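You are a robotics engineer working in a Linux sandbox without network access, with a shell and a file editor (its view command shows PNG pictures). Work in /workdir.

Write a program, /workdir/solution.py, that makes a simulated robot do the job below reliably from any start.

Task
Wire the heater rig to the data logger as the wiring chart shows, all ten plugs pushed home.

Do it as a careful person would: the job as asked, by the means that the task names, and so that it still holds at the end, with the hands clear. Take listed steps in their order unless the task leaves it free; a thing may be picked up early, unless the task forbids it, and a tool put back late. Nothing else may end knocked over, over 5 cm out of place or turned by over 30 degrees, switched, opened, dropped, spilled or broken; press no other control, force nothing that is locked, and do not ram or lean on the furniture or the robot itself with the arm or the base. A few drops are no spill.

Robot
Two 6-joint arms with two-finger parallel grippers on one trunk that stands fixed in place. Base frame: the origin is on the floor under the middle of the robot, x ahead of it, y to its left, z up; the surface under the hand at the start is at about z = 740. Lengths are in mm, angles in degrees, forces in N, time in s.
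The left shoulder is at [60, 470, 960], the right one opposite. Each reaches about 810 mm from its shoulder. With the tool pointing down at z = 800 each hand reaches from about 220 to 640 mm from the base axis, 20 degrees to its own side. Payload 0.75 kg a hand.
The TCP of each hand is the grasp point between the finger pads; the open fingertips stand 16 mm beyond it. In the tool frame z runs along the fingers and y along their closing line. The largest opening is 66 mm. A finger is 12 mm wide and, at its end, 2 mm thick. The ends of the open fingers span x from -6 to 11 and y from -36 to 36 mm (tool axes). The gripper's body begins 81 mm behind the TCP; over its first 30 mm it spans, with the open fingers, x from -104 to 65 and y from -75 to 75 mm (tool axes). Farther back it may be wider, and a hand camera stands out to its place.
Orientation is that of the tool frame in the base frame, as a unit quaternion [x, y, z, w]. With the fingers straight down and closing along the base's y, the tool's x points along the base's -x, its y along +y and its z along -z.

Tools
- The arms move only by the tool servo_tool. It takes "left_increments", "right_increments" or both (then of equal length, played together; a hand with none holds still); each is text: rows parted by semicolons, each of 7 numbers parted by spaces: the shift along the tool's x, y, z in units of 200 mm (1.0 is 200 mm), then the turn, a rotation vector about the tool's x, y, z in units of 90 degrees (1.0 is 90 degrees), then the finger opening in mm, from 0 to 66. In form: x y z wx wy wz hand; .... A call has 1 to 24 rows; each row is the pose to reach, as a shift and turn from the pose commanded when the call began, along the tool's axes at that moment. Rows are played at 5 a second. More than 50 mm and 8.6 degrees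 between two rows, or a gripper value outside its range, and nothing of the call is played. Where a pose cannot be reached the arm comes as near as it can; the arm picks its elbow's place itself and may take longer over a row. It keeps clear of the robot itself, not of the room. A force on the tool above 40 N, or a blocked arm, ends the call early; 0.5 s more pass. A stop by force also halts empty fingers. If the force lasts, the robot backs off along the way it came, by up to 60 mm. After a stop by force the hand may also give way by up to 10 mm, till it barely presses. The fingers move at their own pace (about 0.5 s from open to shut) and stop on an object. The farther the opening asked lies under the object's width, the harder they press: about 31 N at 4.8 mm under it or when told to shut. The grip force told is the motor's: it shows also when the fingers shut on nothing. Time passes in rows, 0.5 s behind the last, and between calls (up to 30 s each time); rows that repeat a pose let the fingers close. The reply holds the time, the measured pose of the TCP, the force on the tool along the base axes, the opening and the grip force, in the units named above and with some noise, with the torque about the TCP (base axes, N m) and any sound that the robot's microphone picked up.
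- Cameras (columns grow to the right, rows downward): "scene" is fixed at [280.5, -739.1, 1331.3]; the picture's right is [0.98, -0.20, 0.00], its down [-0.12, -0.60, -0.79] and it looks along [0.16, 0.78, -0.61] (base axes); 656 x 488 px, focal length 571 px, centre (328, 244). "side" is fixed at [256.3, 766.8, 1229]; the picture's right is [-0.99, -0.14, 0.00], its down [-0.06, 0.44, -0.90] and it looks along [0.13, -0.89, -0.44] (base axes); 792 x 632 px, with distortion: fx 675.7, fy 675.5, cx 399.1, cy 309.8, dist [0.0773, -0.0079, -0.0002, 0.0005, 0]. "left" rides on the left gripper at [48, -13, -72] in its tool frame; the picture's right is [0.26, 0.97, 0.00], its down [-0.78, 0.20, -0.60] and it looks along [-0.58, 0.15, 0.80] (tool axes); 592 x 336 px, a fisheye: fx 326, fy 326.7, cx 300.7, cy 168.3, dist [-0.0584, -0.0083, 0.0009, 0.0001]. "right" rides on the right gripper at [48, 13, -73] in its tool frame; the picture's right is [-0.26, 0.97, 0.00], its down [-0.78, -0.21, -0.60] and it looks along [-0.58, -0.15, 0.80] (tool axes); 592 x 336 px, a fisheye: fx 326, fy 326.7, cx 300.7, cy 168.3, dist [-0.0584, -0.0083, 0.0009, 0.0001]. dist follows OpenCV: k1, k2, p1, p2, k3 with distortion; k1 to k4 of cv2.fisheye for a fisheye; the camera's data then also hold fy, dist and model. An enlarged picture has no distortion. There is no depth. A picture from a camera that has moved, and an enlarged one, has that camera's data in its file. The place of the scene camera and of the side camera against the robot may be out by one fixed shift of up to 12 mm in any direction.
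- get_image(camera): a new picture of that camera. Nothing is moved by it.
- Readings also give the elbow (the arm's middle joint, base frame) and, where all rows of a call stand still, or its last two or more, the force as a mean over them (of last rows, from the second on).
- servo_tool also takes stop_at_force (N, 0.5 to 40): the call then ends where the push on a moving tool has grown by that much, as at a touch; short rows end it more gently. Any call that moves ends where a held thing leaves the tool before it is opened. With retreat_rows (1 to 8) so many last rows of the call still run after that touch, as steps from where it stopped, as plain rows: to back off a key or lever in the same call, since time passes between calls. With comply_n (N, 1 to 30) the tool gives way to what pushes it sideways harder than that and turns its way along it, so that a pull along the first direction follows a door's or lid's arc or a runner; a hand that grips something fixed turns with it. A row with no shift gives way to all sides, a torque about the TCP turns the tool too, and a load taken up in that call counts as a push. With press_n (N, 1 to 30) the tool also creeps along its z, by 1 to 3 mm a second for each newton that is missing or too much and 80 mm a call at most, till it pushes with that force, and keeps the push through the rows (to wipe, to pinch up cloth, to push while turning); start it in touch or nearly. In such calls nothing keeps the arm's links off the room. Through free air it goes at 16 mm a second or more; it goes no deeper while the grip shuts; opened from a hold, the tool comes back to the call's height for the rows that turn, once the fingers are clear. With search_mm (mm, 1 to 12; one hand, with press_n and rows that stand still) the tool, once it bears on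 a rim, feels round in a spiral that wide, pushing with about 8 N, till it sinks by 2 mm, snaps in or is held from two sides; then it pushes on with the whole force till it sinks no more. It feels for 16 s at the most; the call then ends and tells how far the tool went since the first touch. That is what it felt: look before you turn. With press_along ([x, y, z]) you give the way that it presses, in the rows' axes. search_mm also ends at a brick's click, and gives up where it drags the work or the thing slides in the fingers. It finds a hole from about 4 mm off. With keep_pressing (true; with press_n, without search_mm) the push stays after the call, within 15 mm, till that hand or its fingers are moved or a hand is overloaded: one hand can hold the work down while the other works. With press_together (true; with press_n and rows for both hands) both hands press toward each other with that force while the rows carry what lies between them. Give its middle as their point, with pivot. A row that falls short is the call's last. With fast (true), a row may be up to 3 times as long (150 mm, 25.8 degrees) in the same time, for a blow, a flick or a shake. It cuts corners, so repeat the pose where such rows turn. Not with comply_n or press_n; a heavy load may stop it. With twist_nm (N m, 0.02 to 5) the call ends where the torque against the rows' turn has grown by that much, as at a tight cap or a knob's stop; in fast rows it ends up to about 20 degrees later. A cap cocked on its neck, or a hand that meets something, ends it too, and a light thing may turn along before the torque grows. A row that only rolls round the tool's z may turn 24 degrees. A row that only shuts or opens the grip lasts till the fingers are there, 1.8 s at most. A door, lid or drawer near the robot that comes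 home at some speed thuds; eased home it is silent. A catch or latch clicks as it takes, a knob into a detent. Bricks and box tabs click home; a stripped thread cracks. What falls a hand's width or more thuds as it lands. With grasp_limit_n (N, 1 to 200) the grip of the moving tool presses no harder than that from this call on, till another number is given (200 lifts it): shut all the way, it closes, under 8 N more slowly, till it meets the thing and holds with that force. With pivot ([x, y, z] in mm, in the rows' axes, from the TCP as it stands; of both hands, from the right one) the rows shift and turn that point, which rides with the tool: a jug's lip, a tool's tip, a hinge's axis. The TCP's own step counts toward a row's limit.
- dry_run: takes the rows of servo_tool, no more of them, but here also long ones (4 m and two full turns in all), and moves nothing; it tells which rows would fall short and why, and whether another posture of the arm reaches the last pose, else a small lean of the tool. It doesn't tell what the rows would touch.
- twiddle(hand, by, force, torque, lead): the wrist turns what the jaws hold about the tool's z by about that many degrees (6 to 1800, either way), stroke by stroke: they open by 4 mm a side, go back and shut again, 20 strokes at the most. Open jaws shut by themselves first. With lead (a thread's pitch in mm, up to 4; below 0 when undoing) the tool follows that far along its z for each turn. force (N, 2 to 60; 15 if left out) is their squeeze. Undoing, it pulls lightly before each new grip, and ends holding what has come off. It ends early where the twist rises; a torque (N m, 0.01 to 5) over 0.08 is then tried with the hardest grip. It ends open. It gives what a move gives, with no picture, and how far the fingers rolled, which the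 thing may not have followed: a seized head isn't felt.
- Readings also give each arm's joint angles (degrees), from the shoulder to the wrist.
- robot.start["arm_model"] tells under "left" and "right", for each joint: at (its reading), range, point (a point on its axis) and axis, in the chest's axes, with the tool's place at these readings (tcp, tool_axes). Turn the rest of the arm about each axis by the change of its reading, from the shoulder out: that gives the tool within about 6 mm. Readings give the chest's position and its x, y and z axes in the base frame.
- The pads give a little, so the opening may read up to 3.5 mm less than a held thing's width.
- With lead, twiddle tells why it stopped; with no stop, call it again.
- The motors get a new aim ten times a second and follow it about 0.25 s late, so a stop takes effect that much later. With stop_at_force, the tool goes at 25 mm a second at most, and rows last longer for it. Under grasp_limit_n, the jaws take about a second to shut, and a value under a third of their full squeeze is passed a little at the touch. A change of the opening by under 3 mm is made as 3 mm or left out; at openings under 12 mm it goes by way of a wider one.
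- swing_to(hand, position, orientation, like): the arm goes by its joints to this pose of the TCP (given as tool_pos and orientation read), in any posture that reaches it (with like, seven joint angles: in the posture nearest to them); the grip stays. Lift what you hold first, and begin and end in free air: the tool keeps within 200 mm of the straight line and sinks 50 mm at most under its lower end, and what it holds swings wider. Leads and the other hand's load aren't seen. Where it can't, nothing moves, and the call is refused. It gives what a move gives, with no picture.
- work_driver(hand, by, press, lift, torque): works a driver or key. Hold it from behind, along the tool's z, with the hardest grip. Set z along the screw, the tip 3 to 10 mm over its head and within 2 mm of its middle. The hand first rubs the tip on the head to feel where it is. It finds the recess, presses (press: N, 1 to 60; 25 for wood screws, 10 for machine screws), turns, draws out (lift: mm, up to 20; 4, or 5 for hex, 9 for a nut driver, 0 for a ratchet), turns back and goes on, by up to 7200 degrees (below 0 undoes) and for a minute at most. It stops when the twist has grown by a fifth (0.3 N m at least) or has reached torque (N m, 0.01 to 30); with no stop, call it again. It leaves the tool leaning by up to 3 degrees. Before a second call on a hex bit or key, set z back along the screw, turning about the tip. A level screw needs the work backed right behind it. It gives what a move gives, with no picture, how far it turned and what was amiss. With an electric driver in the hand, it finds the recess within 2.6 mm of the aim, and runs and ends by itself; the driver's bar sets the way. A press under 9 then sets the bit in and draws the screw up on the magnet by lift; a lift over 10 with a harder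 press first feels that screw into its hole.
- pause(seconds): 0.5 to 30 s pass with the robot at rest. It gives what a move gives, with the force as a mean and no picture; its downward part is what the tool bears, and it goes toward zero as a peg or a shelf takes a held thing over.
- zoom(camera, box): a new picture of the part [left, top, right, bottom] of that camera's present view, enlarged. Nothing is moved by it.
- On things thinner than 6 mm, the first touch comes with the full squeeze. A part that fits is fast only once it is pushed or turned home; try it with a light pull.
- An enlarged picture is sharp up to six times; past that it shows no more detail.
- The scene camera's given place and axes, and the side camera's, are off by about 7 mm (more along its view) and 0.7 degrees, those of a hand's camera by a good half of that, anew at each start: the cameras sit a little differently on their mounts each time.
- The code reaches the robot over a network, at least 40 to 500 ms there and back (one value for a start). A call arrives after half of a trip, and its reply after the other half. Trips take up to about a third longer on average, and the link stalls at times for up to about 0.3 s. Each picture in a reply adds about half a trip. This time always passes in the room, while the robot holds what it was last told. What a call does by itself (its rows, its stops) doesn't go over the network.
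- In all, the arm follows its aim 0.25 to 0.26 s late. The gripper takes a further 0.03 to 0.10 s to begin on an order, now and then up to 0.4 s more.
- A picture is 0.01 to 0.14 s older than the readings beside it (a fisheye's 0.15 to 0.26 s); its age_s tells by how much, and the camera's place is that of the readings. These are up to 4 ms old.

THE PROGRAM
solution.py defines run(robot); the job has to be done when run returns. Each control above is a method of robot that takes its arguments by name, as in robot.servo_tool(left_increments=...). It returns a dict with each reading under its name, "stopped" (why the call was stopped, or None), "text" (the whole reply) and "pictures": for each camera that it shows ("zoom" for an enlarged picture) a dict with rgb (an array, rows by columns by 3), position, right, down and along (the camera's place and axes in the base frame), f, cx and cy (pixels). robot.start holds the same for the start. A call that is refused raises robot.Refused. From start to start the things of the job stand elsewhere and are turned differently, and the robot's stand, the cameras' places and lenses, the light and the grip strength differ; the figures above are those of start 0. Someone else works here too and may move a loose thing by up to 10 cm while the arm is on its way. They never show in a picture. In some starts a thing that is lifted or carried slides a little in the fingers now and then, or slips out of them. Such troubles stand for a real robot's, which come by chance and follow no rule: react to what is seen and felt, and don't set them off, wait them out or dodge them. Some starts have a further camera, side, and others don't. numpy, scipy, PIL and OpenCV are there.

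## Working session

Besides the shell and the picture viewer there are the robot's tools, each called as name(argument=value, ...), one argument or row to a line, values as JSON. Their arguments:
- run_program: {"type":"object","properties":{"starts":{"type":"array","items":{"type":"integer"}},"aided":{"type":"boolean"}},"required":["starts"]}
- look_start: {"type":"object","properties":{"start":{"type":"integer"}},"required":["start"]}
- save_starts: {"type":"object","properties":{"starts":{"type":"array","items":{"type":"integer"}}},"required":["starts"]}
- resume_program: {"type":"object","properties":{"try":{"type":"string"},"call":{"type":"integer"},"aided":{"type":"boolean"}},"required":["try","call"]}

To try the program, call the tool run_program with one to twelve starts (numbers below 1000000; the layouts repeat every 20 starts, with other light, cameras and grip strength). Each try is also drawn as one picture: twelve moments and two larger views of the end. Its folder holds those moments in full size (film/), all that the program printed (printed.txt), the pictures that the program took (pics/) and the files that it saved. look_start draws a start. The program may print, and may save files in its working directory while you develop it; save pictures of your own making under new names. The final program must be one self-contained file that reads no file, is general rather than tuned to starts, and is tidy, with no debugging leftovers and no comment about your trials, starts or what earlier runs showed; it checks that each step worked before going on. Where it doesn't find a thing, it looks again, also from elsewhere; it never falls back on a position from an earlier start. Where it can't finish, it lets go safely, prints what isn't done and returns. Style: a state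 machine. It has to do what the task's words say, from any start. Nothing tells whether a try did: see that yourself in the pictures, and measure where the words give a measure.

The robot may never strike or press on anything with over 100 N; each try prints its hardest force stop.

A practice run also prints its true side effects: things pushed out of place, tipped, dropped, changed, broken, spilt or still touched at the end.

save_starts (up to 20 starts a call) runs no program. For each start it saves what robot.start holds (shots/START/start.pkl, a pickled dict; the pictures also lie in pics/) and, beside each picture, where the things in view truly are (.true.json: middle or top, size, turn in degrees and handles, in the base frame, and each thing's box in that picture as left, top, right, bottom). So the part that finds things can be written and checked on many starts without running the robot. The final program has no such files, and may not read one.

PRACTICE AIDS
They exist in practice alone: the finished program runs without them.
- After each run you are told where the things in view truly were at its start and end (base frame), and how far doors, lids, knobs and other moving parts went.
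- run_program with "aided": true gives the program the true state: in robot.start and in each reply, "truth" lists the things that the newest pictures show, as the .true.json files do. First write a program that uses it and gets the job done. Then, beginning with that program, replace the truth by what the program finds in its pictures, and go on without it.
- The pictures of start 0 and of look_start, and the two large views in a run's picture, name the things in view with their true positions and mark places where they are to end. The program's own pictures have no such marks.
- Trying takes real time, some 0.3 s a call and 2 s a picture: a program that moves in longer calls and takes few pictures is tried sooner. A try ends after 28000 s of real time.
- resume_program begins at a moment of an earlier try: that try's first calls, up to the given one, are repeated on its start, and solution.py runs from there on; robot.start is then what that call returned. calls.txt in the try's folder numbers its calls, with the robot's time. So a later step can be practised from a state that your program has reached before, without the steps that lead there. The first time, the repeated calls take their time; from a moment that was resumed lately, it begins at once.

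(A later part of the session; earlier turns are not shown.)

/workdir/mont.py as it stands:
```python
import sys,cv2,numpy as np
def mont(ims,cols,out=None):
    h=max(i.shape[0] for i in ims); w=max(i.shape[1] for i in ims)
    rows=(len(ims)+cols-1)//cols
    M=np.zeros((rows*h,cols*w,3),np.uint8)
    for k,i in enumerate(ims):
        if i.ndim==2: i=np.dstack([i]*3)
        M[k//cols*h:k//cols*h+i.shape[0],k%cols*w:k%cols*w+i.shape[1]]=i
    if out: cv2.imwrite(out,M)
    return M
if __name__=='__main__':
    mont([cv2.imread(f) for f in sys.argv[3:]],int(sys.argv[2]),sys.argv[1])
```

```bash
cd /workdir && cat src/a_geom.py src/c_plug.py src/e_kin.py src/g_find.py
```

```text
import contextlib
import functools
import itertools

import cv2
import numpy as np
from scipy.optimize import least_squares, linear_sum_assignment
from scipy.spatial import ConvexHull
from scipy.spatial.transform import Rotation


# ---------------------------------------------------------------- geometry

def frame(pos=(0, 0, 0), yaw=0.0, pitch=0.0, roll=0.0):
    """A 4 x 4 pose from a position and yaw, pitch and roll in degrees."""
    T = np.eye(4)
    T[:3, :3] = Rotation.from_euler("ZYX", [yaw, pitch, roll], degrees=True).as_matrix()
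    T[:3, 3] = pos
    return T


def shift(x=0.0, y=0.0, z=0.0):
    T = np.eye(4)
    T[:3, 3] = x, y, z
    return T


def twist(v):
    """A pose from a shift (mm) and a rotation vector (degrees)."""
    T = np.eye(4)
    T[:3, :3] = cv2.Rodrigues(np.radians(np.asarray(v[3:6], float)))[0]
    T[:3, 3] = v[:3]
    return T


def untwist(T):
    return np.r_[T[:3, 3], Rotation.from_matrix(T[:3, :3]).as_rotvec(degrees=True)]


def inv(T):
    U = np.eye(4)
    U[:3, :3] = T[:3, :3].T
    U[:3, 3] = -T[:3, :3].T @ T[:3, 3]
    return U


def apply(T, points):
    return np.asarray(points, float) @ T[:3, :3].T + T[:3, 3]


def angles(T):
    """Yaw, pitch and roll of a pose, in degrees."""
    return Rotation.from_matrix(T[:3, :3]).as_euler("ZYX", degrees=True)


def wrap(angle):
    return (angle + 180.0) % 360.0 - 180.0


def norm(v):
    return np.linalg.norm(v, axis=-1)


def unit(v):
    return v / np.maximum(norm(v), 1e-9)[..., None]


# ---------------------------------------------------------------- pictures

YELLOW, RED, BLUE, DARK = range(4)


def colour_cues(rgb):
    """How yellow, red, blue and dark each pixel is; the first three ignore shading."""
    r, g, b = np.moveaxis(np.log(rgb + 20.0), -1, 0)
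    return np.stack([np.clip(np.minimum(r, g + 0.15) - b, -0.2, 0.7), np.clip(r - np.maximum(g, b), -0.1, 0.75),
                     np.clip(b - np.maximum(g, r), 0.1, 0.65), -(r + g + b) / 3], -1)


class Picture:
    """A picture with its camera model; pose takes camera axes to the base frame."""

    def __init__(self, data):
        self.rgb = np.asarray(data["rgb"], np.float32)
        self.height, self.width = self.rgb.shape[:2]
        self.pose = np.eye(4)
        axes = np.array([data["right"], data["down"], data["along"]], float).T
        self.pose[:3, :3] = Rotation.from_matrix(axes).as_matrix()
        self.pose[:3, 3] = data["position"]
        self.focal = np.array([data["f"], data.get("fy", data["f"])], float)
        self.centre = np.array([data["cx"], data["cy"]], float) - 0.5
        self.model = data.get("model")
        self.dist = np.asarray(data.get("dist", np.zeros(5)), float)
        self.cues = colour_cues(cv2.GaussianBlur(self.rgb, (0, 0), 0.8))

    def levels(self):
        """From what value of its cue on a pixel has a plug's colour; blue is judged against the bluish bench."""
        blue = self.cues[::4, ::4, BLUE]
        bench = blue[(blue > 0.105) & (blue < 0.34)]
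        return {YELLOW: 0.3, RED: 0.35, BLUE: 0.18 + (np.median(bench) if bench.size > 0.1 * blue.size else 0.2)}

    @property
    def eye(self):
        return self.pose[:3, 3]

    def project(self, points):
        v = (np.asarray(points, float) - self.eye) @ self.pose[:3, :3]
        k = self.dist
        if self.model == "fisheye":
            r = np.maximum(norm(v[..., :2]), 1e-9)
            t = np.minimum(np.arctan2(r, v[..., 2]), 1.6)
            s = t * t
            xy = v[..., :2] * (t * (1 + s * (k[0] + s * (k[1] + s * (k[2] + s * k[3])))) / r)[..., None]
        else:
            xy = v[..., :2] / np.maximum(v[..., 2:], 1e-3)
            s = np.minimum((xy ** 2).sum(-1), 1.5)
            xy = xy * (1 + s * (k[0] + s * k[1]))[..., None]
        return xy * self.focal + self.centre

    def rays(self, pixels):
        xy = (np.asarray(pixels, float) - self.centre) / self.focal
        r = np.maximum(norm(xy), 1e-9)
        k, t = self.dist, r
        for _ in range(8):
            s = t * t
            t = r / (1 + s * (k[0] + s * k[1]))
        if self.model != "fisheye":
            t = np.arctan(t)
        v = np.concatenate([xy * (np.sin(t) / r)[..., None], np.cos(t)[..., None]], -1)
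        return v @ self.pose[:3, :3].T

    def on_plane(self, pixels, point, normal):
        rays = self.rays(pixels)
        return self.eye + rays * (((point - self.eye) @ normal) / (rays @ normal))[..., None]

    def inside(self, pixels, margin=2):
        u, v = pixels[..., 0], pixels[..., 1]
        return (u > margin) & (v > margin) & (u < self.width - 1 - margin) & (v < self.height - 1 - margin)


def sample(image, pixels):
    """The image's values at a two-dimensional array of pixel positions."""
    pixels = pixels.astype(np.float32)
    return cv2.remap(image, pixels[..., 0], pixels[..., 1], cv2.INTER_LINEAR, borderMode=cv2.BORDER_REPLICATE)


# ---------------------------------------------------------------- the plugs

class PlugShape:
    """A plug: a chamfered block behind x = 0 with pins along x, z to the side of the K, and a black boot behind."""

    def __init__(self, name, cue, length, width, height, chamfer, pin_length, pins, boot):
        self.name, self.cue, self.pins, self.pin_length = name, cue, pins, pin_length
        self.length, self.width, self.height, self.chamfer, self.boot = length, width, height, chamfer, boot
        half = np.array([length, width, height]) / 2
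        self.middle = np.array([-length / 2, 0, 0])
        self.corners = self.middle + np.array([np.array(signs) * (half - chamfer * (1 - axis))
                                               for signs in itertools.product((-1, 1), repeat=3)
                                               for axis in np.eye(3)])
        planes = np.unique(np.round(ConvexHull(self.corners).equations, 5), axis=0)
        on_plane = np.abs(self.corners @ planes[:, :3].T + planes[:, 3]) < 1e-2
        self.sides = [(self.corners[i], self.corners[j], planes[on_plane[i] & on_plane[j]])
                      for i, j in itertools.combinations(range(len(self.corners)), 2)
                      if (on_plane[i] & on_plane[j]).sum() == 2]
        self.boot_points = np.concatenate([Edges.ring(np.array([-length, 0, 0]), boot[0], DARK).points,
                                           Edges.ring(np.array([-length - boot[2], 0, 0]), boot[1], DARK).points])

    def sideways(self):
        """The same plug when it lies on its side."""
        return PlugShape(self.name, self.cue, self.length, self.height, self.width, self.chamfer,
                         self.pin_length, ((0, self.pins[0][1]),), self.boot)

    def outline(self):
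        """Points that enclose the body, the boot and the pins."""
        tips = [(self.pin_length, y + dy * radius, dz * radius)
                for y, radius in self.pins for dy in (-1, 1) for dz in (-1, 1)]
        return np.concatenate([self.corners, self.boot_points, tips])

    def edges(self, eye, creases):
        """The edges seen from this point of the plug's frame: the outline, the boot and, if asked, the creases."""
        parts = []
        for a, b, planes in self.sides:
            facing = planes[:, :3] @ unit(eye - (a + b) / 2)
            if facing.max() > 0 > facing.min():
                parts.append(Edges.line(a, b, self.middle - (a + b) / 2, self.cue, 0.7))
            if creases and norm(b - a) > 5 and (facing.min() > 0.2 or facing.max() > 0 and a[0] + b[0] > -5):
                parts.append(Edges.line(a, b, np.zeros(3), DARK, 1.0, 0.8))
        body = Edges.join(parts)
        body = body[~self.behind_boot(eye, body.points)]
        wide, narrow, length = self.boot
        if eye[0] > -self.length:
            return body
        across = unit(np.cross([1, 0, 0], eye))
        foot = Edges.ring(np.array([-self.length, 0, 0]), wide, DARK, 24)
        parts = [body, foot[foot.inward @ unit(eye * [0, 1, 1]) < -0.1]]
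        for side in (across, -across):
            parts.append(Edges.line([-self.length, 0, 0] + wide * side,
                                    [-self.length - length, 0, 0] + narrow * side, -side, DARK, 1.0, 1.0))
        return Edges.join(parts)

    def behind_boot(self, eye, points):
        reach = np.linspace(0, 25, 26)[None, :, None]
        path = points[:, None] + reach * unit(eye - points)[:, None]
        back = -self.length - path[..., 0]
        radius = np.interp(back, [0, self.boot[2]], self.boot[:2]) + 0.5
        return ((back > 0) & (norm(path[..., 1:]) < radius)).any(1)

    def fit(self, picture, start, reaches=(3, 2, 1), **options):
        """The plug's pose from its outline, then sharpened by its creases."""
        def edges_of(creases):
            return lambda pose: self.edges(apply(inv(pose), picture.eye), creases)

        options.setdefault("prior", start)
        pose, share, count = fit_pose(picture, start, edges_of(False), reaches + (0.6,), **options)
        if share > 0.3:
            pose = fit_pose(picture, pose, edges_of(True), (0.5, 0.3, 0.3), **options)[0]
            seen = Sighting(picture, pose, edges_of(False)(pose), 0.4, options.get("hidden"))
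            share = seen.agreeing(pose) / max(seen.expected, 1)
        return pose, share


THERMOCOUPLE = PlugShape("yellow", YELLOW, 34, 25, 13, 1.5, 13, ((5.55, 2.0), (-5.55, 2.4)), (4.05, 2.75, 10))
HEATER = PlugShape("red", RED, 34, 14, 13, 2.0, 10, ((0, 2.75),), (4.05, 2.75, 10))
FAN = PlugShape("blue", BLUE, 34, 14, 13, 2.0, 14, ((0, 1.75),), (4.05, 2.75, 10))
SHAPES = (THERMOCOUPLE, HEATER, FAN)


# ---------------------------------------------------------------- the arms

class Chain:
    """The kinematics of one arm, over its six joints that move."""

    def __init__(self, model, chest):
        self.used = [k for k, (low, high) in enumerate(model["range"]) if high > low]
        self.at = np.array(model["at"])[self.used]
        self.low, self.high = np.array(model["range"])[self.used].T
        self.points = apply(chest, np.array(model["point"])[self.used])
        self.axes = unit(np.array(model["axis"])[self.used]) @ chest[:3, :3].T
        self.tool = np.eye(4)
        self.tool[:3, :3] = Rotation.from_matrix(np.array(model["tool_axes"]).T).as_matrix()
        self.tool[:3, 3] = model["tcp"]
        self.tool = chest @ self.tool

    def forward(self, joints):
        """The tool's pose, and its shift (mm) and turn (degrees) in base axes for a degree of each joint."""
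        T, points, axes = np.eye(4), [], []
        for point, axis, turn in zip(self.points, self.axes, joints - self.at):
            points.append(apply(T, point))
            axes.append(T[:3, :3] @ axis)
            step = twist(np.r_[0, 0, 0, axis * turn])
            step[:3, 3] = point - step[:3, :3] @ point
            T = T @ step
        T = T @ self.tool
        return T, np.c_[np.radians(np.cross(axes, T[:3, 3] - points)), axes].T

    def solve(self, pose, joints):
        """The joint angles near the given ones that reach a pose, or None."""
        weight = np.array([1, 1, 1, 3, 3, 3.0])
        for _ in range(40):
            T, jacobian = self.forward(joints)
            error = difference(pose, T) * weight
            if norm(error) < 0.01:
                return joints
            A = jacobian * weight[:, None]
            step = np.linalg.solve(A.T @ A + 0.01 * np.eye(6), A.T @ error)
            joints = np.clip(joints + step * min(1.0, 20 / np.abs(step).max()), self.low, self.high)
        return None


def difference(A, B):
    """The shift (mm) and turn (degrees), in base axes, that take pose B to pose A."""
    return np.r_[A[:3, 3] - B[:3, 3], np.degrees(cv2.Rodrigues(A[:3, :3] @ B[:3, :3].T)[0].ravel())]


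def hand_pose(position, yaw, tilt):
    """The tool with its fingers down, their tips swung forward by tilt, facing this yaw."""
    return frame(position, yaw) @ frame(pitch=180 - tilt)


# ---------------------------------------------------------------- finding plugs

def thick_spots(picture, shape):
    """The pixels at the middles of the patches of a plug's colour that are too thick to be cable."""
    x, y = np.meshgrid(np.arange(-260.0, 260), np.arange(-260.0, 260))
    middle = picture.on_plane(np.array([picture.width, picture.height]) / 2, np.array([0, 0, TABLE_Z]), UP)
    pixels = picture.project(np.stack([middle[0] + x, middle[1] + y, 0 * x + TABLE_Z + 10], -1))
    mask = (sample(picture.cues, pixels)[..., shape.cue] > picture.levels[shape.cue]) & picture.inside(pixels)
    mask = (mask & (sample(picture.hidden.astype(np.uint8), pixels) == 0)).astype(np.uint8)
    if shape is THERMOCOUPLE:
        mask = cv2.morphologyEx(mask, cv2.MORPH_CLOSE, disc(1))
    core = cv2.distanceTransform(mask, cv2.DIST_L2, 3)
    body = cv2.dilate((core > 4.4).astype(np.uint8), disc(4))
    ridge = cv2.GaussianBlur(body.astype(np.float32), (0, 0), 8)
    peaks = (ridge == cv2.dilate(ridge, disc(7))) & (ridge > 0.25)
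    return pixels[peaks][np.argsort(-ridge[peaks])][:10]


def cue_at(picture, poses, points, cue):
    """A cue at some points of a frame; for several poses of that frame, one row for each."""
    poses = np.asarray(poses)
    places = np.asarray(points, float) @ np.swapaxes(poses[..., :3, :3], -1, -2) + poses[..., None, :3, 3]
    return sample(picture.cues, picture.project(np.atleast_3d(places.T).T))[..., cue].reshape(places.shape[:-1])


def cue_grid(picture, poses, xs, ys, z, cue):
    """A cue on a level grid in a plug's frame, with x and y as the last two axes."""
    values = cue_at(picture, poses, [(x, y, z) for x in xs for y in ys], cue)
    return values.reshape(*values.shape[:-1], len(xs), len(ys))


def cable_colour(picture, shape, poses):
    behind = -shape.length - np.arange(12, 20, 2.5)
    return np.median(cue_grid(picture, poses, behind, np.arange(-4, 5, 2), 0, shape.cue).max(-1), -1)


def boot_contrast(picture, shape, poses):
    body = cue_grid(picture, poses, np.linspace(6 - shape.length, -6, 3), (-4, 4), shape.height / 2, DARK)
    boot = cue_grid(picture, poses, -shape.length - np.arange(1, 10, 1.5), (0,), 1, DARK)[..., 0]
    return np.sort(boot, -1)[..., -2:].mean(-1) - np.median(body, (-2, -1))


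def signs_of_plug(picture, shape, pose):
    """How many of three signs show at this pose: the black boot, the cable behind it and the bright pins."""
    def darkness(ys, z):
        return cue_grid(picture, pose, np.linspace(0.45, 0.9, 4) * shape.pin_length, ys, z, DARK).min(1)

    pins = max(np.median(darkness((y - radius - 2.2, y + radius + 2.2), 0) - darkness(y + np.linspace(-radius, radius, 5), 1))
               for y, radius in shape.pins)
    cable = cable_colour(picture, shape, pose)
    return sum((boot_contrast(picture, shape, pose) > 0.45, cable > picture.levels[shape.cue], pins > 0.1))


def likeness(picture, shape, poses):
    """A quick score for a plug at each pose: its colour within its outline, none around it, its boot and cable."""
    corners = shape.corners - shape.middle
    inner = cue_at(picture, poses, shape.middle + corners - 1.5 * np.sign(corners), shape.cue)
    outer = cue_at(picture, poses, shape.middle + corners + 3 * np.sign(corners) * [1, 1, 0], shape.cue)
    inner, outer, cable = (np.minimum(values, picture.levels[shape.cue] + 0.2)
                           for values in (inner, outer, cable_colour(picture, shape, poses)))
    return 4 * inner.mean(1) - 2 * outer.mean(1) + 0.5 * cable + 0.4 * np.clip(boot_contrast(picture, shape, poses), 0, 0.8)


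def fits_from(picture, shape, guesses, count, reaches, spread):
    """Fits from the few most likely of many guesses, each with the share of its outline that agrees."""
    tried = []
    for k in np.argsort(-likeness(picture, shape, guesses))[:100]:
        corners = apply(guesses[k], shape.corners)
        if len(tried) < count and all(norm(corners - other).max() > 4 for other in tried):
            tried.append(corners)
            yield shape.fit(picture, guesses[k], reaches, hidden=picture.hidden, spread=spread)


def best_fit(*search):
    return max(fits_from(*search), key=lambda fit: fit[1])


class Lying:
    """A plug that lies loose; its shape is that of its kind, or the sideways one."""

    def __init__(self, kind, shape, pose, rating=0.0):
        self.kind, self.shape, self.pose, self.rating = kind, shape, pose, rating

    @property
    def middle(self):
        return apply(self.pose, self.shape.middle)

    def shows_mark(self, picture, roll=0):
        """Whether the K and the screw are on the side that such a roll would bring to the top."""
        top = self.pose @ frame(roll=-roll)
        dark = cue_grid(picture, top, np.arange(-30, -4, 0.5), np.arange(-8, 8, 0.5), self.kind.height / 2, DARK)
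        return np.mean(dark > np.median(dark) + 0.4) > 0.008


def plug_at(picture, kind, pixel):
    """The plug that lies on the bench at this pixel, or None."""
    best = None
    for shape in (kind, kind.sideways) if kind is THERMOCOUPLE else (kind,):
        middle = picture.on_plane(pixel, np.array([0, 0, TABLE_Z + shape.height / 2 + 0.5]), UP)
        slides = np.array([shift(shape.length / 2 + x, y) for x in range(-9, 10, 3) for y in range(-6, 7, 2)])
        guesses = np.concatenate([frame(middle, yaw) @ slides for yaw in range(0, 360, 8)])
        for pose, share in fits_from(picture, shape, guesses, 4, (3, 2, 1), (4, 4, 2, 4, 2.5, 10)):
            signs = signs_of_plug(picture, shape, pose)
            shown = in_view(picture, apply(pose, np.concatenate([shape.outline, kind.outline]))).mean()
            rating = share * shown + 0.15 * signs - 0.08 * (shape is not kind)
            if shown > 0.85 and signs >= 2 and rating > (best.rating if best else 0.92):
                best = Lying(kind, shape, pose, rating)
            if best and best.rating > 1.3:
                return best
    return best


def merged(plugs):
    """One of each set of sightings of the same plug, the best first."""
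    kept = []
    for plug in sorted(plugs, key=lambda plug: -plug.rating):
        if all(norm((plug.middle - other.middle)[:2]) > 0.5 * plug.kind.width + 7 for other in kept):
            kept.append(plug)
    return kept


def find_plugs(picture, kind):
    """The plugs of one kind that a picture shows."""
    return merged(filter(None, (plug_at(picture, kind, pixel) for pixel in thick_spots(picture, kind))))


def plug_in_socket(picture, shape, socket):
    """The pose of a plug that sticks in this socket, with the share of its outline that agrees."""
    guesses = [socket @ frame([-out, 0, 0], roll=roll) for out in range(shape.pin_length)
               for roll in ((0,) if shape is THERMOCOUPLE else range(-40, 50, 10))]
    return best_fit(picture, shape, guesses, 3, (2, 1), (3, 0.3, 0.3, 4, 1.5, 1))


def clutter(picture, plug):
    """A function that tells for points whether a cable or another plug shows there (1), or nothing can be seen."""
    coloured = np.any([picture.cues[..., cue] > level for cue, level in picture.levels.items()], 0)
    own = cover(picture, [apply(plug.pose, plug.shape.corners)], 2)
    image = np.where(picture.hidden, 0.2, coloured & ~own).astype(np.float32)

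    def at(points):
        pixels = picture.project(np.reshape(points, (1, -1, 3)))
        return np.where(picture.inside(pixels), sample(image, pixels), 0.2)[0]

    return at
```

```bash
cd /workdir && cat src/b_edges.py src/d_face.py src/f_fingers.py src/i_calib.py xdev.py
```

```text
# ---------------------------------------------------------------- fitting a model's edges to a picture

class Edges:
    """Points on a model's edges. The cue is higher on the side that inward points to (either side if it is 0)."""

    def __init__(self, points=(), tangents=(), inward=(), cue=0):
        self.points = np.reshape(points, (-1, 3))
        self.tangents = np.broadcast_to(np.reshape(tangents, (-1, 3)), self.points.shape)
        self.inward = np.broadcast_to(np.reshape(inward, (-1, 3)), self.points.shape)
        self.cue = np.broadcast_to(cue, len(self.points))

    @staticmethod
    def line(a, b, inward, cue, step=1.0, margin=0.4):
        a, b = np.asarray(a, float), np.asarray(b, float)
        length = norm(b - a)
        along = np.linspace(margin, length - margin, max(2, int(length / step)))
        return Edges(a + along[:, None] * unit(b - a), unit(b - a), inward, cue)

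    @staticmethod
    def ring(centre, radius, cue, count=12):
        """A circle about the x axis whose inside has more of the cue."""
        turn = np.linspace(0, 2 * np.pi, count, endpoint=False)
        out = np.c_[0 * turn, np.cos(turn), np.sin(turn)]
        return Edges(centre + radius * out, np.cross([1, 0, 0], out), -out, cue)

    @staticmethod
    def join(parts):
        fields = ("points", "tangents", "inward", "cue")
        return Edges(*(np.concatenate([getattr(part, name) for part in parts]) for name in fields))

    def __getitem__(self, keep):
        return Edges(self.points[keep], self.tangents[keep], self.inward[keep], self.cue[keep])

    def __len__(self):
        return len(self.points)


class Sighting:
    """Where the edges of a model, taken to be at some pose, are found in a picture."""

    def __init__(self, picture, pose, edges, reach_mm, hidden=None):
        pixels = picture.project(apply(pose, edges.points))
        keep = picture.inside(pixels, 4)
        if hidden is not None:
            keep[keep] = ~hidden[np.rint(pixels[keep, 1]).astype(int), np.rint(pixels[keep, 0]).astype(int)]
        edges, pixels = edges[keep], pixels[keep]
        self.picture, self.expected = picture, len(edges)
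        self.edges, self.pixels, self.normals = edges, pixels, pixels
        self.scale = picture.focal[0] / norm(pose[:3, 3] - picture.eye)
        if not len(edges):
            return
        along = unit(picture.project(apply(pose, edges.points + 0.1 * edges.tangents)) - pixels)
        normals = along[:, ::-1] * [1, -1]
        side = ((picture.project(apply(pose, edges.points + 0.1 * edges.inward)) - pixels) * normals).sum(1)
        normals = normals * np.where(side > 0, -1, 1)[:, None]
        reach = max(2.0, reach_mm * self.scale)
        offsets = np.arange(-np.ceil(reach) - 2, np.ceil(reach) + 2.1, 0.5)

        def profile(image, middle, steps):
            line = middle[:, None] + steps[None, :, None] * normals[:, None]
            return sum(sample(image, line + k * along[:, None]) for k in (-1.5, 0, 1.5)) / 3

        rows = np.arange(len(edges))
        cue = profile(picture.cues, pixels, offsets)[rows, :, edges.cue]
        drop = cue[:, :-6] - cue[:, 6:]
        unsigned = norm(edges.inward) == 0
        drop[unsigned] = np.abs(drop[unsigned])
        least = np.where(unsigned, 0.03, 0.07)[:, None]
        peak = (drop[:, 1:-1] >= drop[:, :-2]) & (drop[:, 1:-1] > drop[:, 2:]) & (drop[:, 1:-1] > least)
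        offsets = offsets[4:-4]
        score = peak * np.sqrt(np.clip(drop[:, 1:-1], 0, 0.6)) * np.exp(-0.5 * (offsets / reach) ** 2)
        pixels = pixels + offsets[score.argmax(1)][:, None] * normals
        colours = profile(picture.rgb, pixels, np.arange(-2.5, 2.6, 0.5))
        step = colours[:, :2].mean(1) - colours[:, -2:].mean(1)
        share = ((colours - colours[:, -2:].mean(1, keepdims=True)) * step[:, None]).sum(2)
        share = np.clip(share / np.maximum((step ** 2).sum(1), 1e-6)[:, None], 0, 1)
        pixels = pixels + ((share.mean(1) - 0.5) * 5.5)[:, None] * normals
        found = score.max(1) > 0
        self.edges, self.pixels, self.normals = edges[found], pixels[found], normals[found]

    def misfit(self, pose):
        """How far each point lies from its edge, in pixels."""
        return ((self.picture.project(apply(pose, self.edges.points)) - self.pixels) * self.normals).sum(1)

    def agreeing(self, pose):
        return int((np.abs(self.misfit(pose)) < max(0.7, 0.12 * self.scale)).sum())


def fit_pose(picture, start, edges_of, reaches, prior=None, spread=(20, 20, 20, 10, 10, 10), hidden=None):
    """Fits a pose by ever shorter searches for its edges; gives it with the share and count of points that agree."""
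    pose, prior = start, start if prior is None else prior
    spread = np.asarray(spread, float)
    for reach in reaches:
        seen = Sighting(picture, pose, edges_of(pose), reach, hidden)
        if len(seen.edges) < 8:
            return pose, 0.0, 0
        noise = max(0.4, 0.05 * seen.scale, 0.25 * reach * seen.scale)
        for _ in range(4):
            misfit = seen.misfit(pose)
            slope = np.array([seen.misfit(pose @ twist(0.01 * e)) - misfit for e in np.eye(6)]).T / 0.01
            weight = 0.25 / (noise ** 2 + misfit ** 2) * (np.abs(misfit) < 4 * noise)
            matrix = slope.T @ (slope * weight[:, None]) + np.diag(spread ** -2)
            pull = slope.T @ (misfit * weight) + untwist(inv(prior) @ pose) / spread ** 2
            pose = pose @ twist(-np.linalg.solve(matrix, pull))
    count = seen.agreeing(pose)
    return pose, count / seen.expected, count


def fill_hull(mask, pixels):
    hull = cv2.convexHull(np.clip(np.rint(pixels), -1e4, 1e4).astype(np.int32))
    cv2.fillConvexPoly(mask, hull, 1)


def cover(picture, bodies, margin=4):
    """The pixels that are hidden already or by these convex bodies, each given by its corners."""
    mask = np.zeros((picture.height, picture.width), np.uint8)
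    for corners in bodies:
        if ((corners - picture.eye) @ picture.pose[:3, 2]).min() > 10:
            fill_hull(mask, picture.project(corners))
    return picture.hidden | (cv2.dilate(mask, disc(margin)) > 0)


def disc(radius):
    return cv2.getStructuringElement(cv2.MORPH_ELLIPSE, (2 * radius + 1,) * 2)


def in_view(picture, points):
    """Whether each point lies within the picture and is not hidden."""
    pixels = picture.project(points)
    return picture.inside(pixels) & (sample(picture.hidden.astype(np.uint8), pixels[None])[0] == 0)


# ---------------------------------------------------------------- the socket panels

TABLE_Z = 740.0
UP = np.array([0.0, 0.0, 1.0])
SOCKET_PITCH = 45.0
SOCKET_HEIGHT = 36.0
PATCH_HALF_HEIGHT = 9.0
PATCH_THICKNESS = 0.3


def blobs(picture, cue, least_area):
    """The middles of the patches of one colour, largest first."""
    mask = (picture.cues[..., cue] > picture.levels[cue]).astype(np.uint8)
    outlines = cv2.findContours(mask, cv2.RETR_EXTERNAL, cv2.CHAIN_APPROX_SIMPLE)[0]
    found = []
    for outline in sorted(outlines, key=cv2.contourArea, reverse=True):
        area = cv2.contourArea(outline)
        if area > max(least_area, 0.8 * cv2.contourArea(cv2.convexHull(outline))):
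            m = cv2.moments(outline)
            found.append(np.array([m["m10"], m["m01"]]) / m["m00"])
    return found


class Panel:
    """The front of a box: the origin is its middle socket, x goes into the box, y to the left, z up."""

    def __init__(self, name, sockets, blocks):
        self.name, self.labels, self.shapes = name, list(sockets), list(sockets.values())
        self.blocks = np.array(blocks, float)
        self.pose = None
        self.lettering = {}
        patches, holes = [], []
        for index, shape in enumerate(self.shapes):
            middle = self.socket(index)[:3, 3]
            half = shape.width / 2 + (1.5 if shape is THERMOCOUPLE else 2.0)
            corners = middle + np.array([(-PATCH_THICKNESS, y * half, z * PATCH_HALF_HEIGHT)
                                         for y, z in ((-1, -1), (1, -1), (1, 1), (-1, 1))])
            patches += [Edges.line(a, b, (middle - (a + b) / 2) * [0, 1, 1], shape.cue)
                        for a, b in zip(corners, np.roll(corners, 1, 0))]
            holes += [Edges.ring(middle + [0, y, 0], radius + 0.55, DARK, 16) for y, radius in shape.pins]
        self.patches, self.holes = Edges.join(patches), Edges.join(holes)

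    @staticmethod
    def socket(index):
        return shift(y=SOCKET_PITCH * (2 - index))

    def contrast(self, picture, poses, hidden=None):
        """For each pose, how many points of the patches' borders have their colour inside and not outside."""
        edges = self.patches[::2]
        values, seen = [], True
        for depth in (1.8, -1.8):
            pixels = picture.project(np.array([apply(T, edges.points + depth * unit(edges.inward)) for T in poses]))
            values.append(sample(picture.cues, pixels)[:, np.arange(len(edges)), edges.cue])
            seen = seen & picture.inside(pixels)
            if hidden is not None:
                seen = seen & (sample(hidden.astype(np.uint8), pixels) == 0)
        return (np.clip((values[0] - values[1]) / 0.2, 0, 1) * seen).sum(1)

    def find(self, picture, hidden=None):
        """The panel's pose from pairs of colour patches, with the share of all its borders that agree."""
        spots = {cue: blobs(picture, cue, 12)[:10] for cue in picture.levels}
        guesses = []
        for a, b in itertools.combinations(range(len(self.shapes)), 2):
            for pair in itertools.product(spots[self.shapes[a].cue], spots[self.shapes[b].cue]):
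                rays = picture.rays(np.array(pair))
                if rays[:, 0].min() < 0.1 or np.array_equal(*pair):
                    continue
                rays = rays / rays[:, :1]
                across = rays[0] - rays[1]
                roll = np.degrees(np.arctan2(across[2], across[1]))
                place = picture.eye + rays[0] * SOCKET_PITCH * (b - a) / norm(across)
                if abs(roll) < 15 and abs(place[2] - TABLE_Z - SOCKET_HEIGHT) < 50:
                    guesses.append(frame(place, roll=roll) @ inv(self.socket(a)))
        if not guesses:
            return None, 0.0
        fits = [fit_pose(picture, guesses[k], lambda _: self.patches, (5, 4, 3, 2, 1, 0.6, 0.5), hidden=hidden)
                for k in np.argsort(-self.contrast(picture, guesses, hidden))[:4]]
        pose, _, count = max(fits, key=lambda fit: fit[2])
        return pose, count / len(self.patches)

    def track(self, picture, start, reach, hidden=None, spread=(8, 8, 8, 2, 2, 2)):
        """The panel's pose near a known one, with the count of border and lettering points that agree."""
        steps = np.arange(-np.ceil(reach / 2), np.ceil(reach / 2) + 1) * 2
        guesses = [start @ shift(0, y, z) for y in steps for z in steps]
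        nearness = np.array([np.hypot(y, z) for y in steps for z in steps]) * 0.1
        best = guesses[np.argmax(self.contrast(picture, guesses, hidden) - nearness)]
        options = dict(prior=start, spread=spread, hidden=hidden)
        marks = Edges.join([self.patches, self.holes])
        pose = fit_pose(picture, best, lambda _: marks, (3, 2, 1.2), **options)[0]
        marks = Edges.join([marks] + list(self.lettering.values()))
        pose, _, count = fit_pose(picture, pose, lambda _: marks, (1.0, 0.6, 0.4, 0.3), **options)
        return pose, count

    def learn_lettering(self, picture, pose, hidden):
        """Keeps the outlines of the labels that this picture shows whole, as further edges to track."""
        for index in range(len(self.shapes)):
            middle = self.socket(index)[1, 3]
            y, z = np.meshgrid(middle + np.arange(-21, 21, 0.2), np.arange(15, 32, 0.2))
            grid = np.stack([0 * y, y, z], -1)
            pixels = picture.project(apply(pose, grid))
            if index in self.lettering or not picture.inside(pixels).all() or sample(hidden.astype(np.uint8), pixels).any():
                continue
            grey = cv2.GaussianBlur(sample(picture.rgb, pixels).mean(2), (0, 0), 1.0)
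            slope_z, slope_y = np.gradient(grey)
            level = (np.percentile(grey, 4) + np.percentile(grey, 96)) / 2
            outlines = cv2.findContours((grey > level).astype(np.uint8), cv2.RETR_LIST, cv2.CHAIN_APPROX_NONE)[0]
            u, v = np.concatenate([outline[::9, 0] for outline in outlines]).T
            slope = np.c_[0 * u, slope_y[v, u], slope_z[v, u]]
            keep = norm(slope) > 0.5 * np.percentile(norm(slope), 90)
            points = grid[v, u] + 0.2 * unit(slope) * ((level - grey[v, u]) / np.maximum(norm(slope), 1e-3))[:, None]
            self.lettering[index] = Edges(points, np.cross([1, 0, 0], unit(slope)), -unit(slope), DARK)[keep]


def make_panels():
    case = [((0, -120, -40), (110, 120, 46)), ((4, -130, -40), (110, 130, -32))]
    heat_sink = [((10, 35, 40), (90, 115, 100))]
    rig = Panel("heater rig", {"BASE": THERMOCOUPLE, "FIN": THERMOCOUPLE, "AIR": THERMOCOUPLE,
                               "HEATER": HEATER, "FAN": FAN}, case + heat_sink)
    logger = Panel("data logger", {"CH 1": THERMOCOUPLE, "CH 2": THERMOCOUPLE, "CH 3": THERMOCOUPLE,
                                   "TACHO": FAN, "24 V": HEATER}, case)
    return rig, logger


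# ---------------------------------------------------------------- the fingers

FINGER_LENGTH = 16.0


def finger_lines(gap, side):
    """A fingertip's corners (far, near, outer) in the tool frame, and the ways its far and outer edges run back."""
    far, near = np.array([[-1.8, side * gap / 2, FINGER_LENGTH], [8.2, side * gap / 2, FINGER_LENGTH]])
    return far, near, near + [0, side * 1.8, 0], np.array([-0.354, side * 0.098, -1]), np.array([0.192, side * 0.459, -1])


def finger_edges(gap):
    parts = []
    for side in (1, -1):
        far, near, outer, far_edge, outer_edge = finger_lines(gap, side)
        parts += [Edges.line(far, far + 38 * far_edge, [1, side, 0], DARK, 1.3, 2.0),
                  Edges.line(outer, outer + 23 * outer_edge, [-1, 0, 0], DARK, 1.0, 2.0),
                  Edges.line(near, far, [0, side, -0.3], DARK, 0.6, 0.8)]
    return Edges.join(parts)


def finger_mask(picture, tool, gap, margin=4):
    """The pixels that the fingers hide."""
    mask = np.zeros((picture.height, picture.width), np.uint8)
    for side in (1, -1):
        far, near, outer, far_edge, outer_edge = finger_lines(gap, side)
        for back in range(0, 80, 10):
            corners = [(far + k * far_edge, near + k * outer_edge * [1, 0, 1], outer + k * outer_edge)
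                       for k in (back, back + 10)]
            fill_hull(mask, picture.project(apply(tool, np.concatenate(corners))))
    return cv2.dilate(mask, np.ones((2 * margin + 1,) * 2, np.uint8)) > 0


# ---------------------------------------------------------------- calibration

OFFSET_SPREAD = np.array([1.0, 0.7, 1.0, 2.5, 2.0, 2.5])


def view_pose(hand, point, distance, yaw, tilt):
    """The pose from which the hand's camera looks at a point between the open fingers."""
    pose = hand_pose([0, 0, 0], yaw, tilt)
    eye = hand.camera[:3, 3]
    pose[:3, 3] = point - apply(pose, eye + distance * unit(np.array([0, 0, 8.0]) - eye))
    return pose


def calibrate_mount(hand):
    """Finds how the camera really sits on the gripper from the outline of the open fingers."""
    picture = hand.look(hand.pose[:3, 3], 90)
    edges = finger_edges(hand.gap)
    starts = [hand.pose @ shift(x, y) for x in (0, -6, 6) for y in (0, -6, 6)]
    fits = [fit_pose(picture, start, lambda _: edges, (7, 5, 3, 2, 1, 0.6), hand.pose, (5, 5, 5, 0.4, 0.4, 0.4))
            for start in starts]
    fingers, share, _ = max(fits, key=lambda fit: fit[1])
    if share > 0.7:
        hand.camera = inv(fingers) @ picture.pose
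    return share > 0.7


class PanelView:
    """The sockets of a panel as one hand saw them, in the tool's frame."""

    def __init__(self, hand, panel, picture, pose):
        sockets = apply(pose, [panel.socket(index)[:3, 3] for index in range(len(panel.shapes))])
        pixels = picture.project(sockets)
        seen = picture.inside(pixels, 20) & (sample(picture.hidden.astype(np.uint8), pixels[None])[0] == 0)
        self.hand, self.panel, self.joints, self.indices = hand, panel, hand.joints, np.flatnonzero(seen)
        self.picture = picture
        self.sockets, self.eye = apply(inv(hand.pose), sockets[seen]), apply(inv(hand.pose), picture.eye)

    def learn_lettering(self):
        picture = self.picture
        picture.pose = self.hand.chain.forward(self.joints + self.hand.offsets)[0] @ self.hand.camera
        pose = self.panel.track(picture, self.panel.pose, 3, picture.hidden, (3, 3, 3, 0.3, 0.05, 0.3))[0]
        self.panel.learn_lettering(picture, pose, picture.hidden)

    def misfit(self, offsets, panel_pose):
        tool = self.hand.chain.forward(self.joints + offsets)[0]
        error = apply(inv(tool) @ panel_pose, [self.panel.socket(i)[:3, 3] for i in self.indices]) - self.sockets
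        rays = unit(self.sockets - self.eye)
        depth = (error * rays).sum(1, keepdims=True)
        across = error - rays * depth
        return np.r_[across.mean(0) / 0.5, (across - across.mean(0)).ravel() / 0.3,
                     depth.mean() / 1.5, (depth - depth.mean()).ravel() / 1.5]


def calibrate_arms(hands, panels, views):
    """Fits the joints' zero errors and the panels' places so that all views agree."""
    def unpack(x):
        poses = [frame([px, py, TABLE_Z + SOCKET_HEIGHT], yaw) for px, py, yaw in x[12:].reshape(-1, 3)]
        return dict(zip(hands, x[:12].reshape(2, 6))), dict(zip(panels, poses))

    def misfit(x):
        offsets, poses = unpack(x)
        parts = [view.misfit(offsets[view.hand], poses[view.panel]) for view in views]
        for hand in hands:
            drift = hand.chain.forward(hand.joints)[1][:3] @ offsets[hand]
            parts += [offsets[hand] / OFFSET_SPREAD, drift / 8]
        return np.concatenate(parts)

    start = np.concatenate([hand.offsets for hand in hands]
                           + [[*panel.pose[:2, 3], angles(panel.pose)[0]] for panel in panels])
    fit = least_squares(misfit, start, loss="soft_l1", f_scale=2.0, max_nfev=20)
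    offsets, poses = unpack(fit.x)
    for hand in hands:
        hand.offsets = offsets[hand]
    for panel in panels:
        panel.pose = poses[panel]
    return np.sqrt(np.mean(fit.fun ** 2))


import pickle, time, copy
np.set_printoptions(precision=1, suppress=True, linewidth=200)
_print = print
class Spy:
    def __init__(s, robot): s.r = robot; s.log = []; s.start = robot.start; s.Refused = robot.Refused
    def __getattr__(s, n):
        if n.startswith('__'): raise AttributeError(n)
        def f(**k):
            r = getattr(s.r, n)(**k); q = dict(r)
            if q.get('pictures'): q['pictures'] = {c: {a: b for a, b in p.items() if a != 'rgb'} for c, p in r['pictures'].items()}
            s.log.append((n, k, q))
            for l in r['text'].split('\n'):
                if n == 'servo_tool' and not l.startswith(('left_', 'right_', 'chest', 'clock', 'heard: click', 'left joints', 'right joints', 'stops so')): print('  !', l[:200])
            return r
        return f
LOOKS = {}
def run(robot):
    global print
    spy = Spy(robot); out = open('trace.txt', 'w'); t0 = time.time()
    def print(*a, **k): _print(len(spy.log), *a, **k, file=out, flush=True)
    job = Job(spy)
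    look = Hand.look
    def look_(hand, *a, **k):
        p = look(hand, *a, **k)
        LOOKS[len(spy.log)] = dict(hand=hand.name, tool=hand.pose, gap=hand.gap, pose=p.pose.copy(), panels=[q.pose for q in job.panels.values()],
            ends=[(e.label, e.home, e.in_hand, e.face, e.roll, e.plug and e.plug.pose) for l in job.leads for e in l.ends], end=job.end and job.end.label)
        return p
    Hand.look = look_
    for name in STATES.split():
        def wrap_(f, name=name):
            def g():
                print('==', name, round(time.time() - t0), round(time.process_time()), job.end.label if job.end else '')
                r = f()
                if name == 'survey':
                    for h in job.hands: print('  loose', [(p.kind.name[0] + '' * (p.kind is p.shape) + 's' * (p.kind is not p.shape), *p.middle.round().astype(int).tolist(), round(angles(p.pose)[0]), round(float(p.rating), 2)) for p in job.loose.get(h, [])])
                return r
            g.__name__ = name; return g
        if hasattr(job, name): setattr(job, name, wrap_(getattr(job, name)))
    try: MAIN(job)
    except Exception:
        import traceback; print(traceback.format_exc()); _print('CRASH')
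    finally:
        pickle.dump((robot.start, spy.log), open('log.pkl', 'wb')); pickle.dump(LOOKS, open('looks.pkl', 'wb'))
        _print('home', sum(e.home for l in job.leads for e in l.ends), 'setbacks', job.setbacks, 'real s', round(time.time() - t0))
STATES = 'calibrate survey choose fetch pair carry insert push check regrip inspect recover give_up finish'
def MAIN(job): job.run()
```

```bash
cd /workdir && cat dev.py tr.py lg.py t40.py t43.py; ls runs | tail -40
```

```text
import json,glob,pickle,cv2,numpy as np
from scipy.spatial.transform import Rotation as Rot
from scipy.optimize import least_squares
from mont import mont
np.set_printoptions(precision=2,suppress=True,linewidth=170)
def load(png):
    d=json.load(open(png[:-4]+'.json')); d['rgb']=cv2.imread(png)[:,:,::-1].copy(); return d
def src(g,*names):
    import glob
    for f in sorted(glob.glob('/workdir/src/*.py')):
        if not names or f.split('/')[-1][0] in names: exec(compile(open(f).read(),f,'exec'),g)
def tool(r,h):
    T=np.eye(4); T[:3,:3]=Rot.from_quat(r[h+'_orientation']).as_matrix(); T[:3,3]=r[h+'_tool_pos']; return T
def draw(p,sets,k=1,crop=None):
    im=cv2.resize(np.clip(p.rgb[:,:,::-1],0,255).astype(np.uint8),None,fx=k,fy=k,interpolation=cv2.INTER_CUBIC)
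    allp=[]
    for P,c in sets:
        U=(p.project(P)+.5)*k-.5 if np.shape(P)[-1]==3 else (P+.5)*k-.5
        allp.append(U.reshape(-1,2))
        for u in U.reshape(-1,2):
            if abs(u).max()<1e4: cv2.circle(im,(int(u[0]*16),int(u[1]*16)),10,c,-1,cv2.LINE_AA,4)
    if crop:
        m=np.concatenate(allp); m=(m.min(0)+m.max(0))/2; im=cv2.getRectSubPix(im,(crop,crop),(float(round(m[0]))-.5,float(round(m[1]))-.5))
    return im
def truth(s):
    T={}
    for f in glob.glob(f'/workdir/shots/{s}/pics/*.true.json')+glob.glob(f'/workdir/shots/{s}/*.true.json'):
        d=json.load(open(f)); d=d if isinstance(d,list) else d.get('things',d)
        for t in d: T[json.dumps({k:v for k,v in t.items() if k!='box'})]=t
    return list(T.values())
def pic(l,g):
    return g['Picture'](dict(rgb=l['rgb'],position=l['pose'][:3,3],right=l['pose'][:3,0],down=l['pose'][:3,1],along=l['pose'][:3,2],f=l['f'][0],cx=l['c'][0]+.5,cy=l['c'][1]+.5))
def runpics(d):
    """call number -> png"""
    calls=[l.split() for l in open(d+'/calls.txt')]
    n=[int(c[0]) for c in calls if c[-1] in('zoom','get_image')]
    f=[p for p in sorted(glob.glob(d+'/pics/*.png'),key=lambda p:int(p.split('/')[-1].split('_')[0])) if not p.split('/')[-1].startswith('000')]
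    return dict(zip(n,f))
def show(d,calls,cols,out,size=420):
    P=runpics(d); ims=[]
    for c in calls:
        if c in P:
            im=cv2.imread(P[c]); k=size/max(im.shape[:2]); im=cv2.resize(im,None,fx=k,fy=k,interpolation=cv2.INTER_AREA)
            cv2.putText(im,str(c),(4,18),0,.6,(0,0,255),2); ims.append(im)
    mont(ims,cols,out)
def looks(d,g,calls=None):
    P=runpics(d); L=pickle.load(open(d+'/looks.pkl','rb')); out={}
    for c,l in L.items():
        if calls is not None and c not in calls: continue
        p=g['Picture'](load(P[c])); p.pose=l['pose']; p.hidden=g['finger_mask'](p,l['tool'],l['gap']); p.info=l; out[c]=p
    return out
"""short view of a trace: tr.py RUN [from to]"""
import sys,re
d=sys.argv[1] if sys.argv[1].startswith('runs') else 'runs/'+sys.argv[1]
L=open(d+'/trace.txt').read().split('\n')
if len(sys.argv)>2:
    a,b=int(sys.argv[2]),int(sys.argv[3])
    for l in L:
        m=re.match(r'(\d+) ',l)
        if m and a<=int(m[1])<=b and '== ' not in l: print(re.sub(r'\s+',' ',l).replace('np.float64','')[:170])
else:
    out=[]; last=None; n=0
    for l in L:
        t=None
        if 'snapped home' in l or 'no snap' in l: t=re.sub(r': snapped home|,','',l).strip()
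        elif re.match(r'\d+ (\w+: |connecting|not conn|all ten)',l) or 'Trace' in l or 'Error' in l: t=re.sub(r'\s+',' ',l)[:100].replace('connecting','>')
        if t:
            k=t.split(' ',1)[-1][:40]
            if k==last: n+=1; continue
            if n: out[-1]+=f' x{n+1}'
            out.append(t); last=k; n=0
    if n: out[-1]+=f' x{n+1}'
    print(d[5:],' | '.join(out))
import pickle,sys,numpy as np
s,l=pickle.load(open(f'/workdir/runs/{sys.argv[1]}/log.pkl','rb'))
for i in range(int(sys.argv[2])-1,min(len(l),int(sys.argv[3]))):
    n,k,r=l[i]
    if n=='servo_tool':
      for a in k:
        if 'increments' not in a: continue
        h=a.split('_')[0]; R=np.array([[float(x) for x in q.split()] for q in k[a].split(';')])
        print(i+1,h[0],len(R),np.round(R[-1,:3]*200).astype(int),np.round(R[-1,3:6]*90).astype(int),r[h+'_tool_pos'],np.round(r[h+'_wrist_force']).astype(int),r[h+'_finger_gap'],np.round(np.delete(r[h+'_joint angles'],2)).astype(int),(r['stopped'] or '')[:40])
# grips on true layouts
import dev,sys,pickle,json,glob,os
from dev import *
src(globals())
F={int(k):v for k,v in json.load(open('v/faces.json')).items()}
for d in glob.glob('runs/*/looks.pkl'):
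    L=pickle.load(open(d,'rb')); s=int(d.split('start')[1].split('/')[0])%20
    P=[l['panels'] for l in L.values() if l['panels']]
    if P: 
        x,y=P[-1][0][:2,3]; F[s]=[min((438,488,538),key=lambda v:abs(v-x)),min((120,70),key=lambda v:abs(v-y))]
class R:
    Refused=Exception
    def __init__(s,st): s.start=st
_p=print
def print(*a,**k): pass
K={'thermocouple plug':THERMOCOUPLE,'heater plug':HEATER,'fan plug':FAN}
def setup(s):
    st=pickle.load(open(f'shots/{s}/start.pkl','rb'))
    job=Job(R(st)); x,y=F[s]
    rig,log=make_panels(); rig.pose=frame([x,y,776]); log.pose=frame([x,y-290,776])
    job.panels=dict(zip(job.hands,(rig,log)))
    job.leads=[Lead([End(h,p,next(l for l in pair if l in p.labels)) for h,p in job.panels.items()]) for pair in WIRING]
    for h in job.hands: h.joints=h.reach(rest_pose(h))
    plugs=[];cables=[];seen=set()
    for t in truth(s):
        key=(t['name'],tuple(t['centre']))
        if key in seen: continue
        seen.add(key)
        if t['name'] in K:
            k=K[t['name']]; pose=frame(t['centre'],t['yaw']+90)@shift((44+k.pin_length)/2-k.pin_length); pose[2,3]=746.5
            p=Lying(k,k,pose); plugs.append(p); job.loose[job.hands[0] if pose[1,0]>0 else job.hands[1]].append(p)
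        elif 'lead' in t['name']:
            c=np.array(t['corners']); a,b=c[c[:,1].argmin()],c[c[:,1].argmax()]; cables.append(np.linspace(a,b,300))
    return job,plugs,cables
from scipy.spatial import cKDTree
for s in map(int,sys.argv[1:]):
    job,plugs,cables=setup(s); o=[]
    for h in job.hands:
        for p in job.loose[h]:
            pts=np.concatenate(cables+[apply(q.pose,[(x,y,0) for x in range(-44,1,2) for y in np.linspace(-q.kind.width/2+2,q.kind.width/2-2,7)]) for q in plugs if q is not p])[:,:2]
            tree=cKDTree(pts); busy=lambda P:(tree.query(np.reshape(P,(-1,3))[:,:2])[0]<2.5)*1.0
            end=next(e for e in job.ends if e.hand is h and e.kind is p.kind)
            try:
                g=job.choose_grip(h,p,busy,end); c=g.cost(p,busy)
                if not g.firm or c>1.5:
                    sp='' if g.firm else (job.free_spot(h,p,g,busy)[:2,3]-p.pose[:2,3]).round()
                    o.append(f"{p.kind.name}{p.middle[:2].round()} {'F' if g.firm else 'move'} {c:.1f} a{g.along} t{g.tilt} l{g.lean} h{g.height} r{g.turn} {sp}")
            except Trouble as t: o.append(f"{p.kind.name}{p.middle[:2].round()} !!{t}")
    _p(s,F[s],len(plugs),' | '.join(o),flush=True)
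# near views of plugs before gripping, where something coloured touches the outline
import dev,sys,pickle,re,glob
from dev import *
src(globals())
K={l:s for p in make_panels() for l,s in zip(p.labels,p.shapes)}
ims=[];data=[]
for d in sorted(glob.glob('runs/01[34]_*')):
    T=open(d+'/trace.txt').read()
    G=[(int(m[1]),np.array(m[2].split(),float),np.array(m[3].split(),float)) for m in re.finditer(r'^(\d+) grip .*roll -?\d \[(.*?)\] \[(.*?)\]',T,re.M)]
    P=looks(d,globals(),[g[0] for g in G]); last=None
    for c,mid,ang in G:
        if c not in P: continue
        if last is not None and norm(mid-last)<4: continue
        last=mid
        p=P[c]
        pose=frame(mid,*ang)@shift(17)
        k=max(SHAPES,key=lambda k:np.mean(cue_grid(p,pose,np.arange(-30,-4,3),(-4,0,4),6.5,k.cue)>p.levels[k.cue]))
        plug=Lying(k,k,pose); busy=clutter(p,plug)
        w=k.width/2+3
        ring=[(x,s*w,3) for x in np.arange(-37,4,1.) for s in (1,-1)]+[(x,y,3) for x in (-38,4) for y in np.arange(-w,w,1.)]
        b=busy(apply(pose,ring))
        data.append((d,c,k.name,pose))
        if (b>.6).sum()>1:
            x,y=np.meshgrid(np.arange(25,-60,-.4),np.arange(-32,32,.4),indexing='ij')
            im=sample(p.rgb,p.project(apply(pose,np.stack([x,-y,0*x+6.5],-1))))[:,:,::-1].clip(0,255).astype(np.uint8).copy()
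            cv2.putText(im,f'{d[-2:]}:{c}',(2,14),0,.5,(255,255,255),1); ims.append(im)
print(len(data),len(ims)); mont(ims,11,'v/a.png'); pickle.dump(data,open('v/near.pkl','wb'))
006_start6
006_start7
006_start8
006_start9
007_start7
007_start8
008_start7
008_start8
009_start0
010_start0
011_start0
012_start21
012_start22
012_start23
012_start24
012_start25
012_start26
012_start27
012_start28
012_start29
012_start30
012_start31
012_start32
013_start40
013_start42
013_start46
014_start41
014_start43
014_start44
014_start45
014_start47
014_start49
014_start53
014_start55
014_start58
014_start59
014_start62
014_start66
015_start0
015_start7
```

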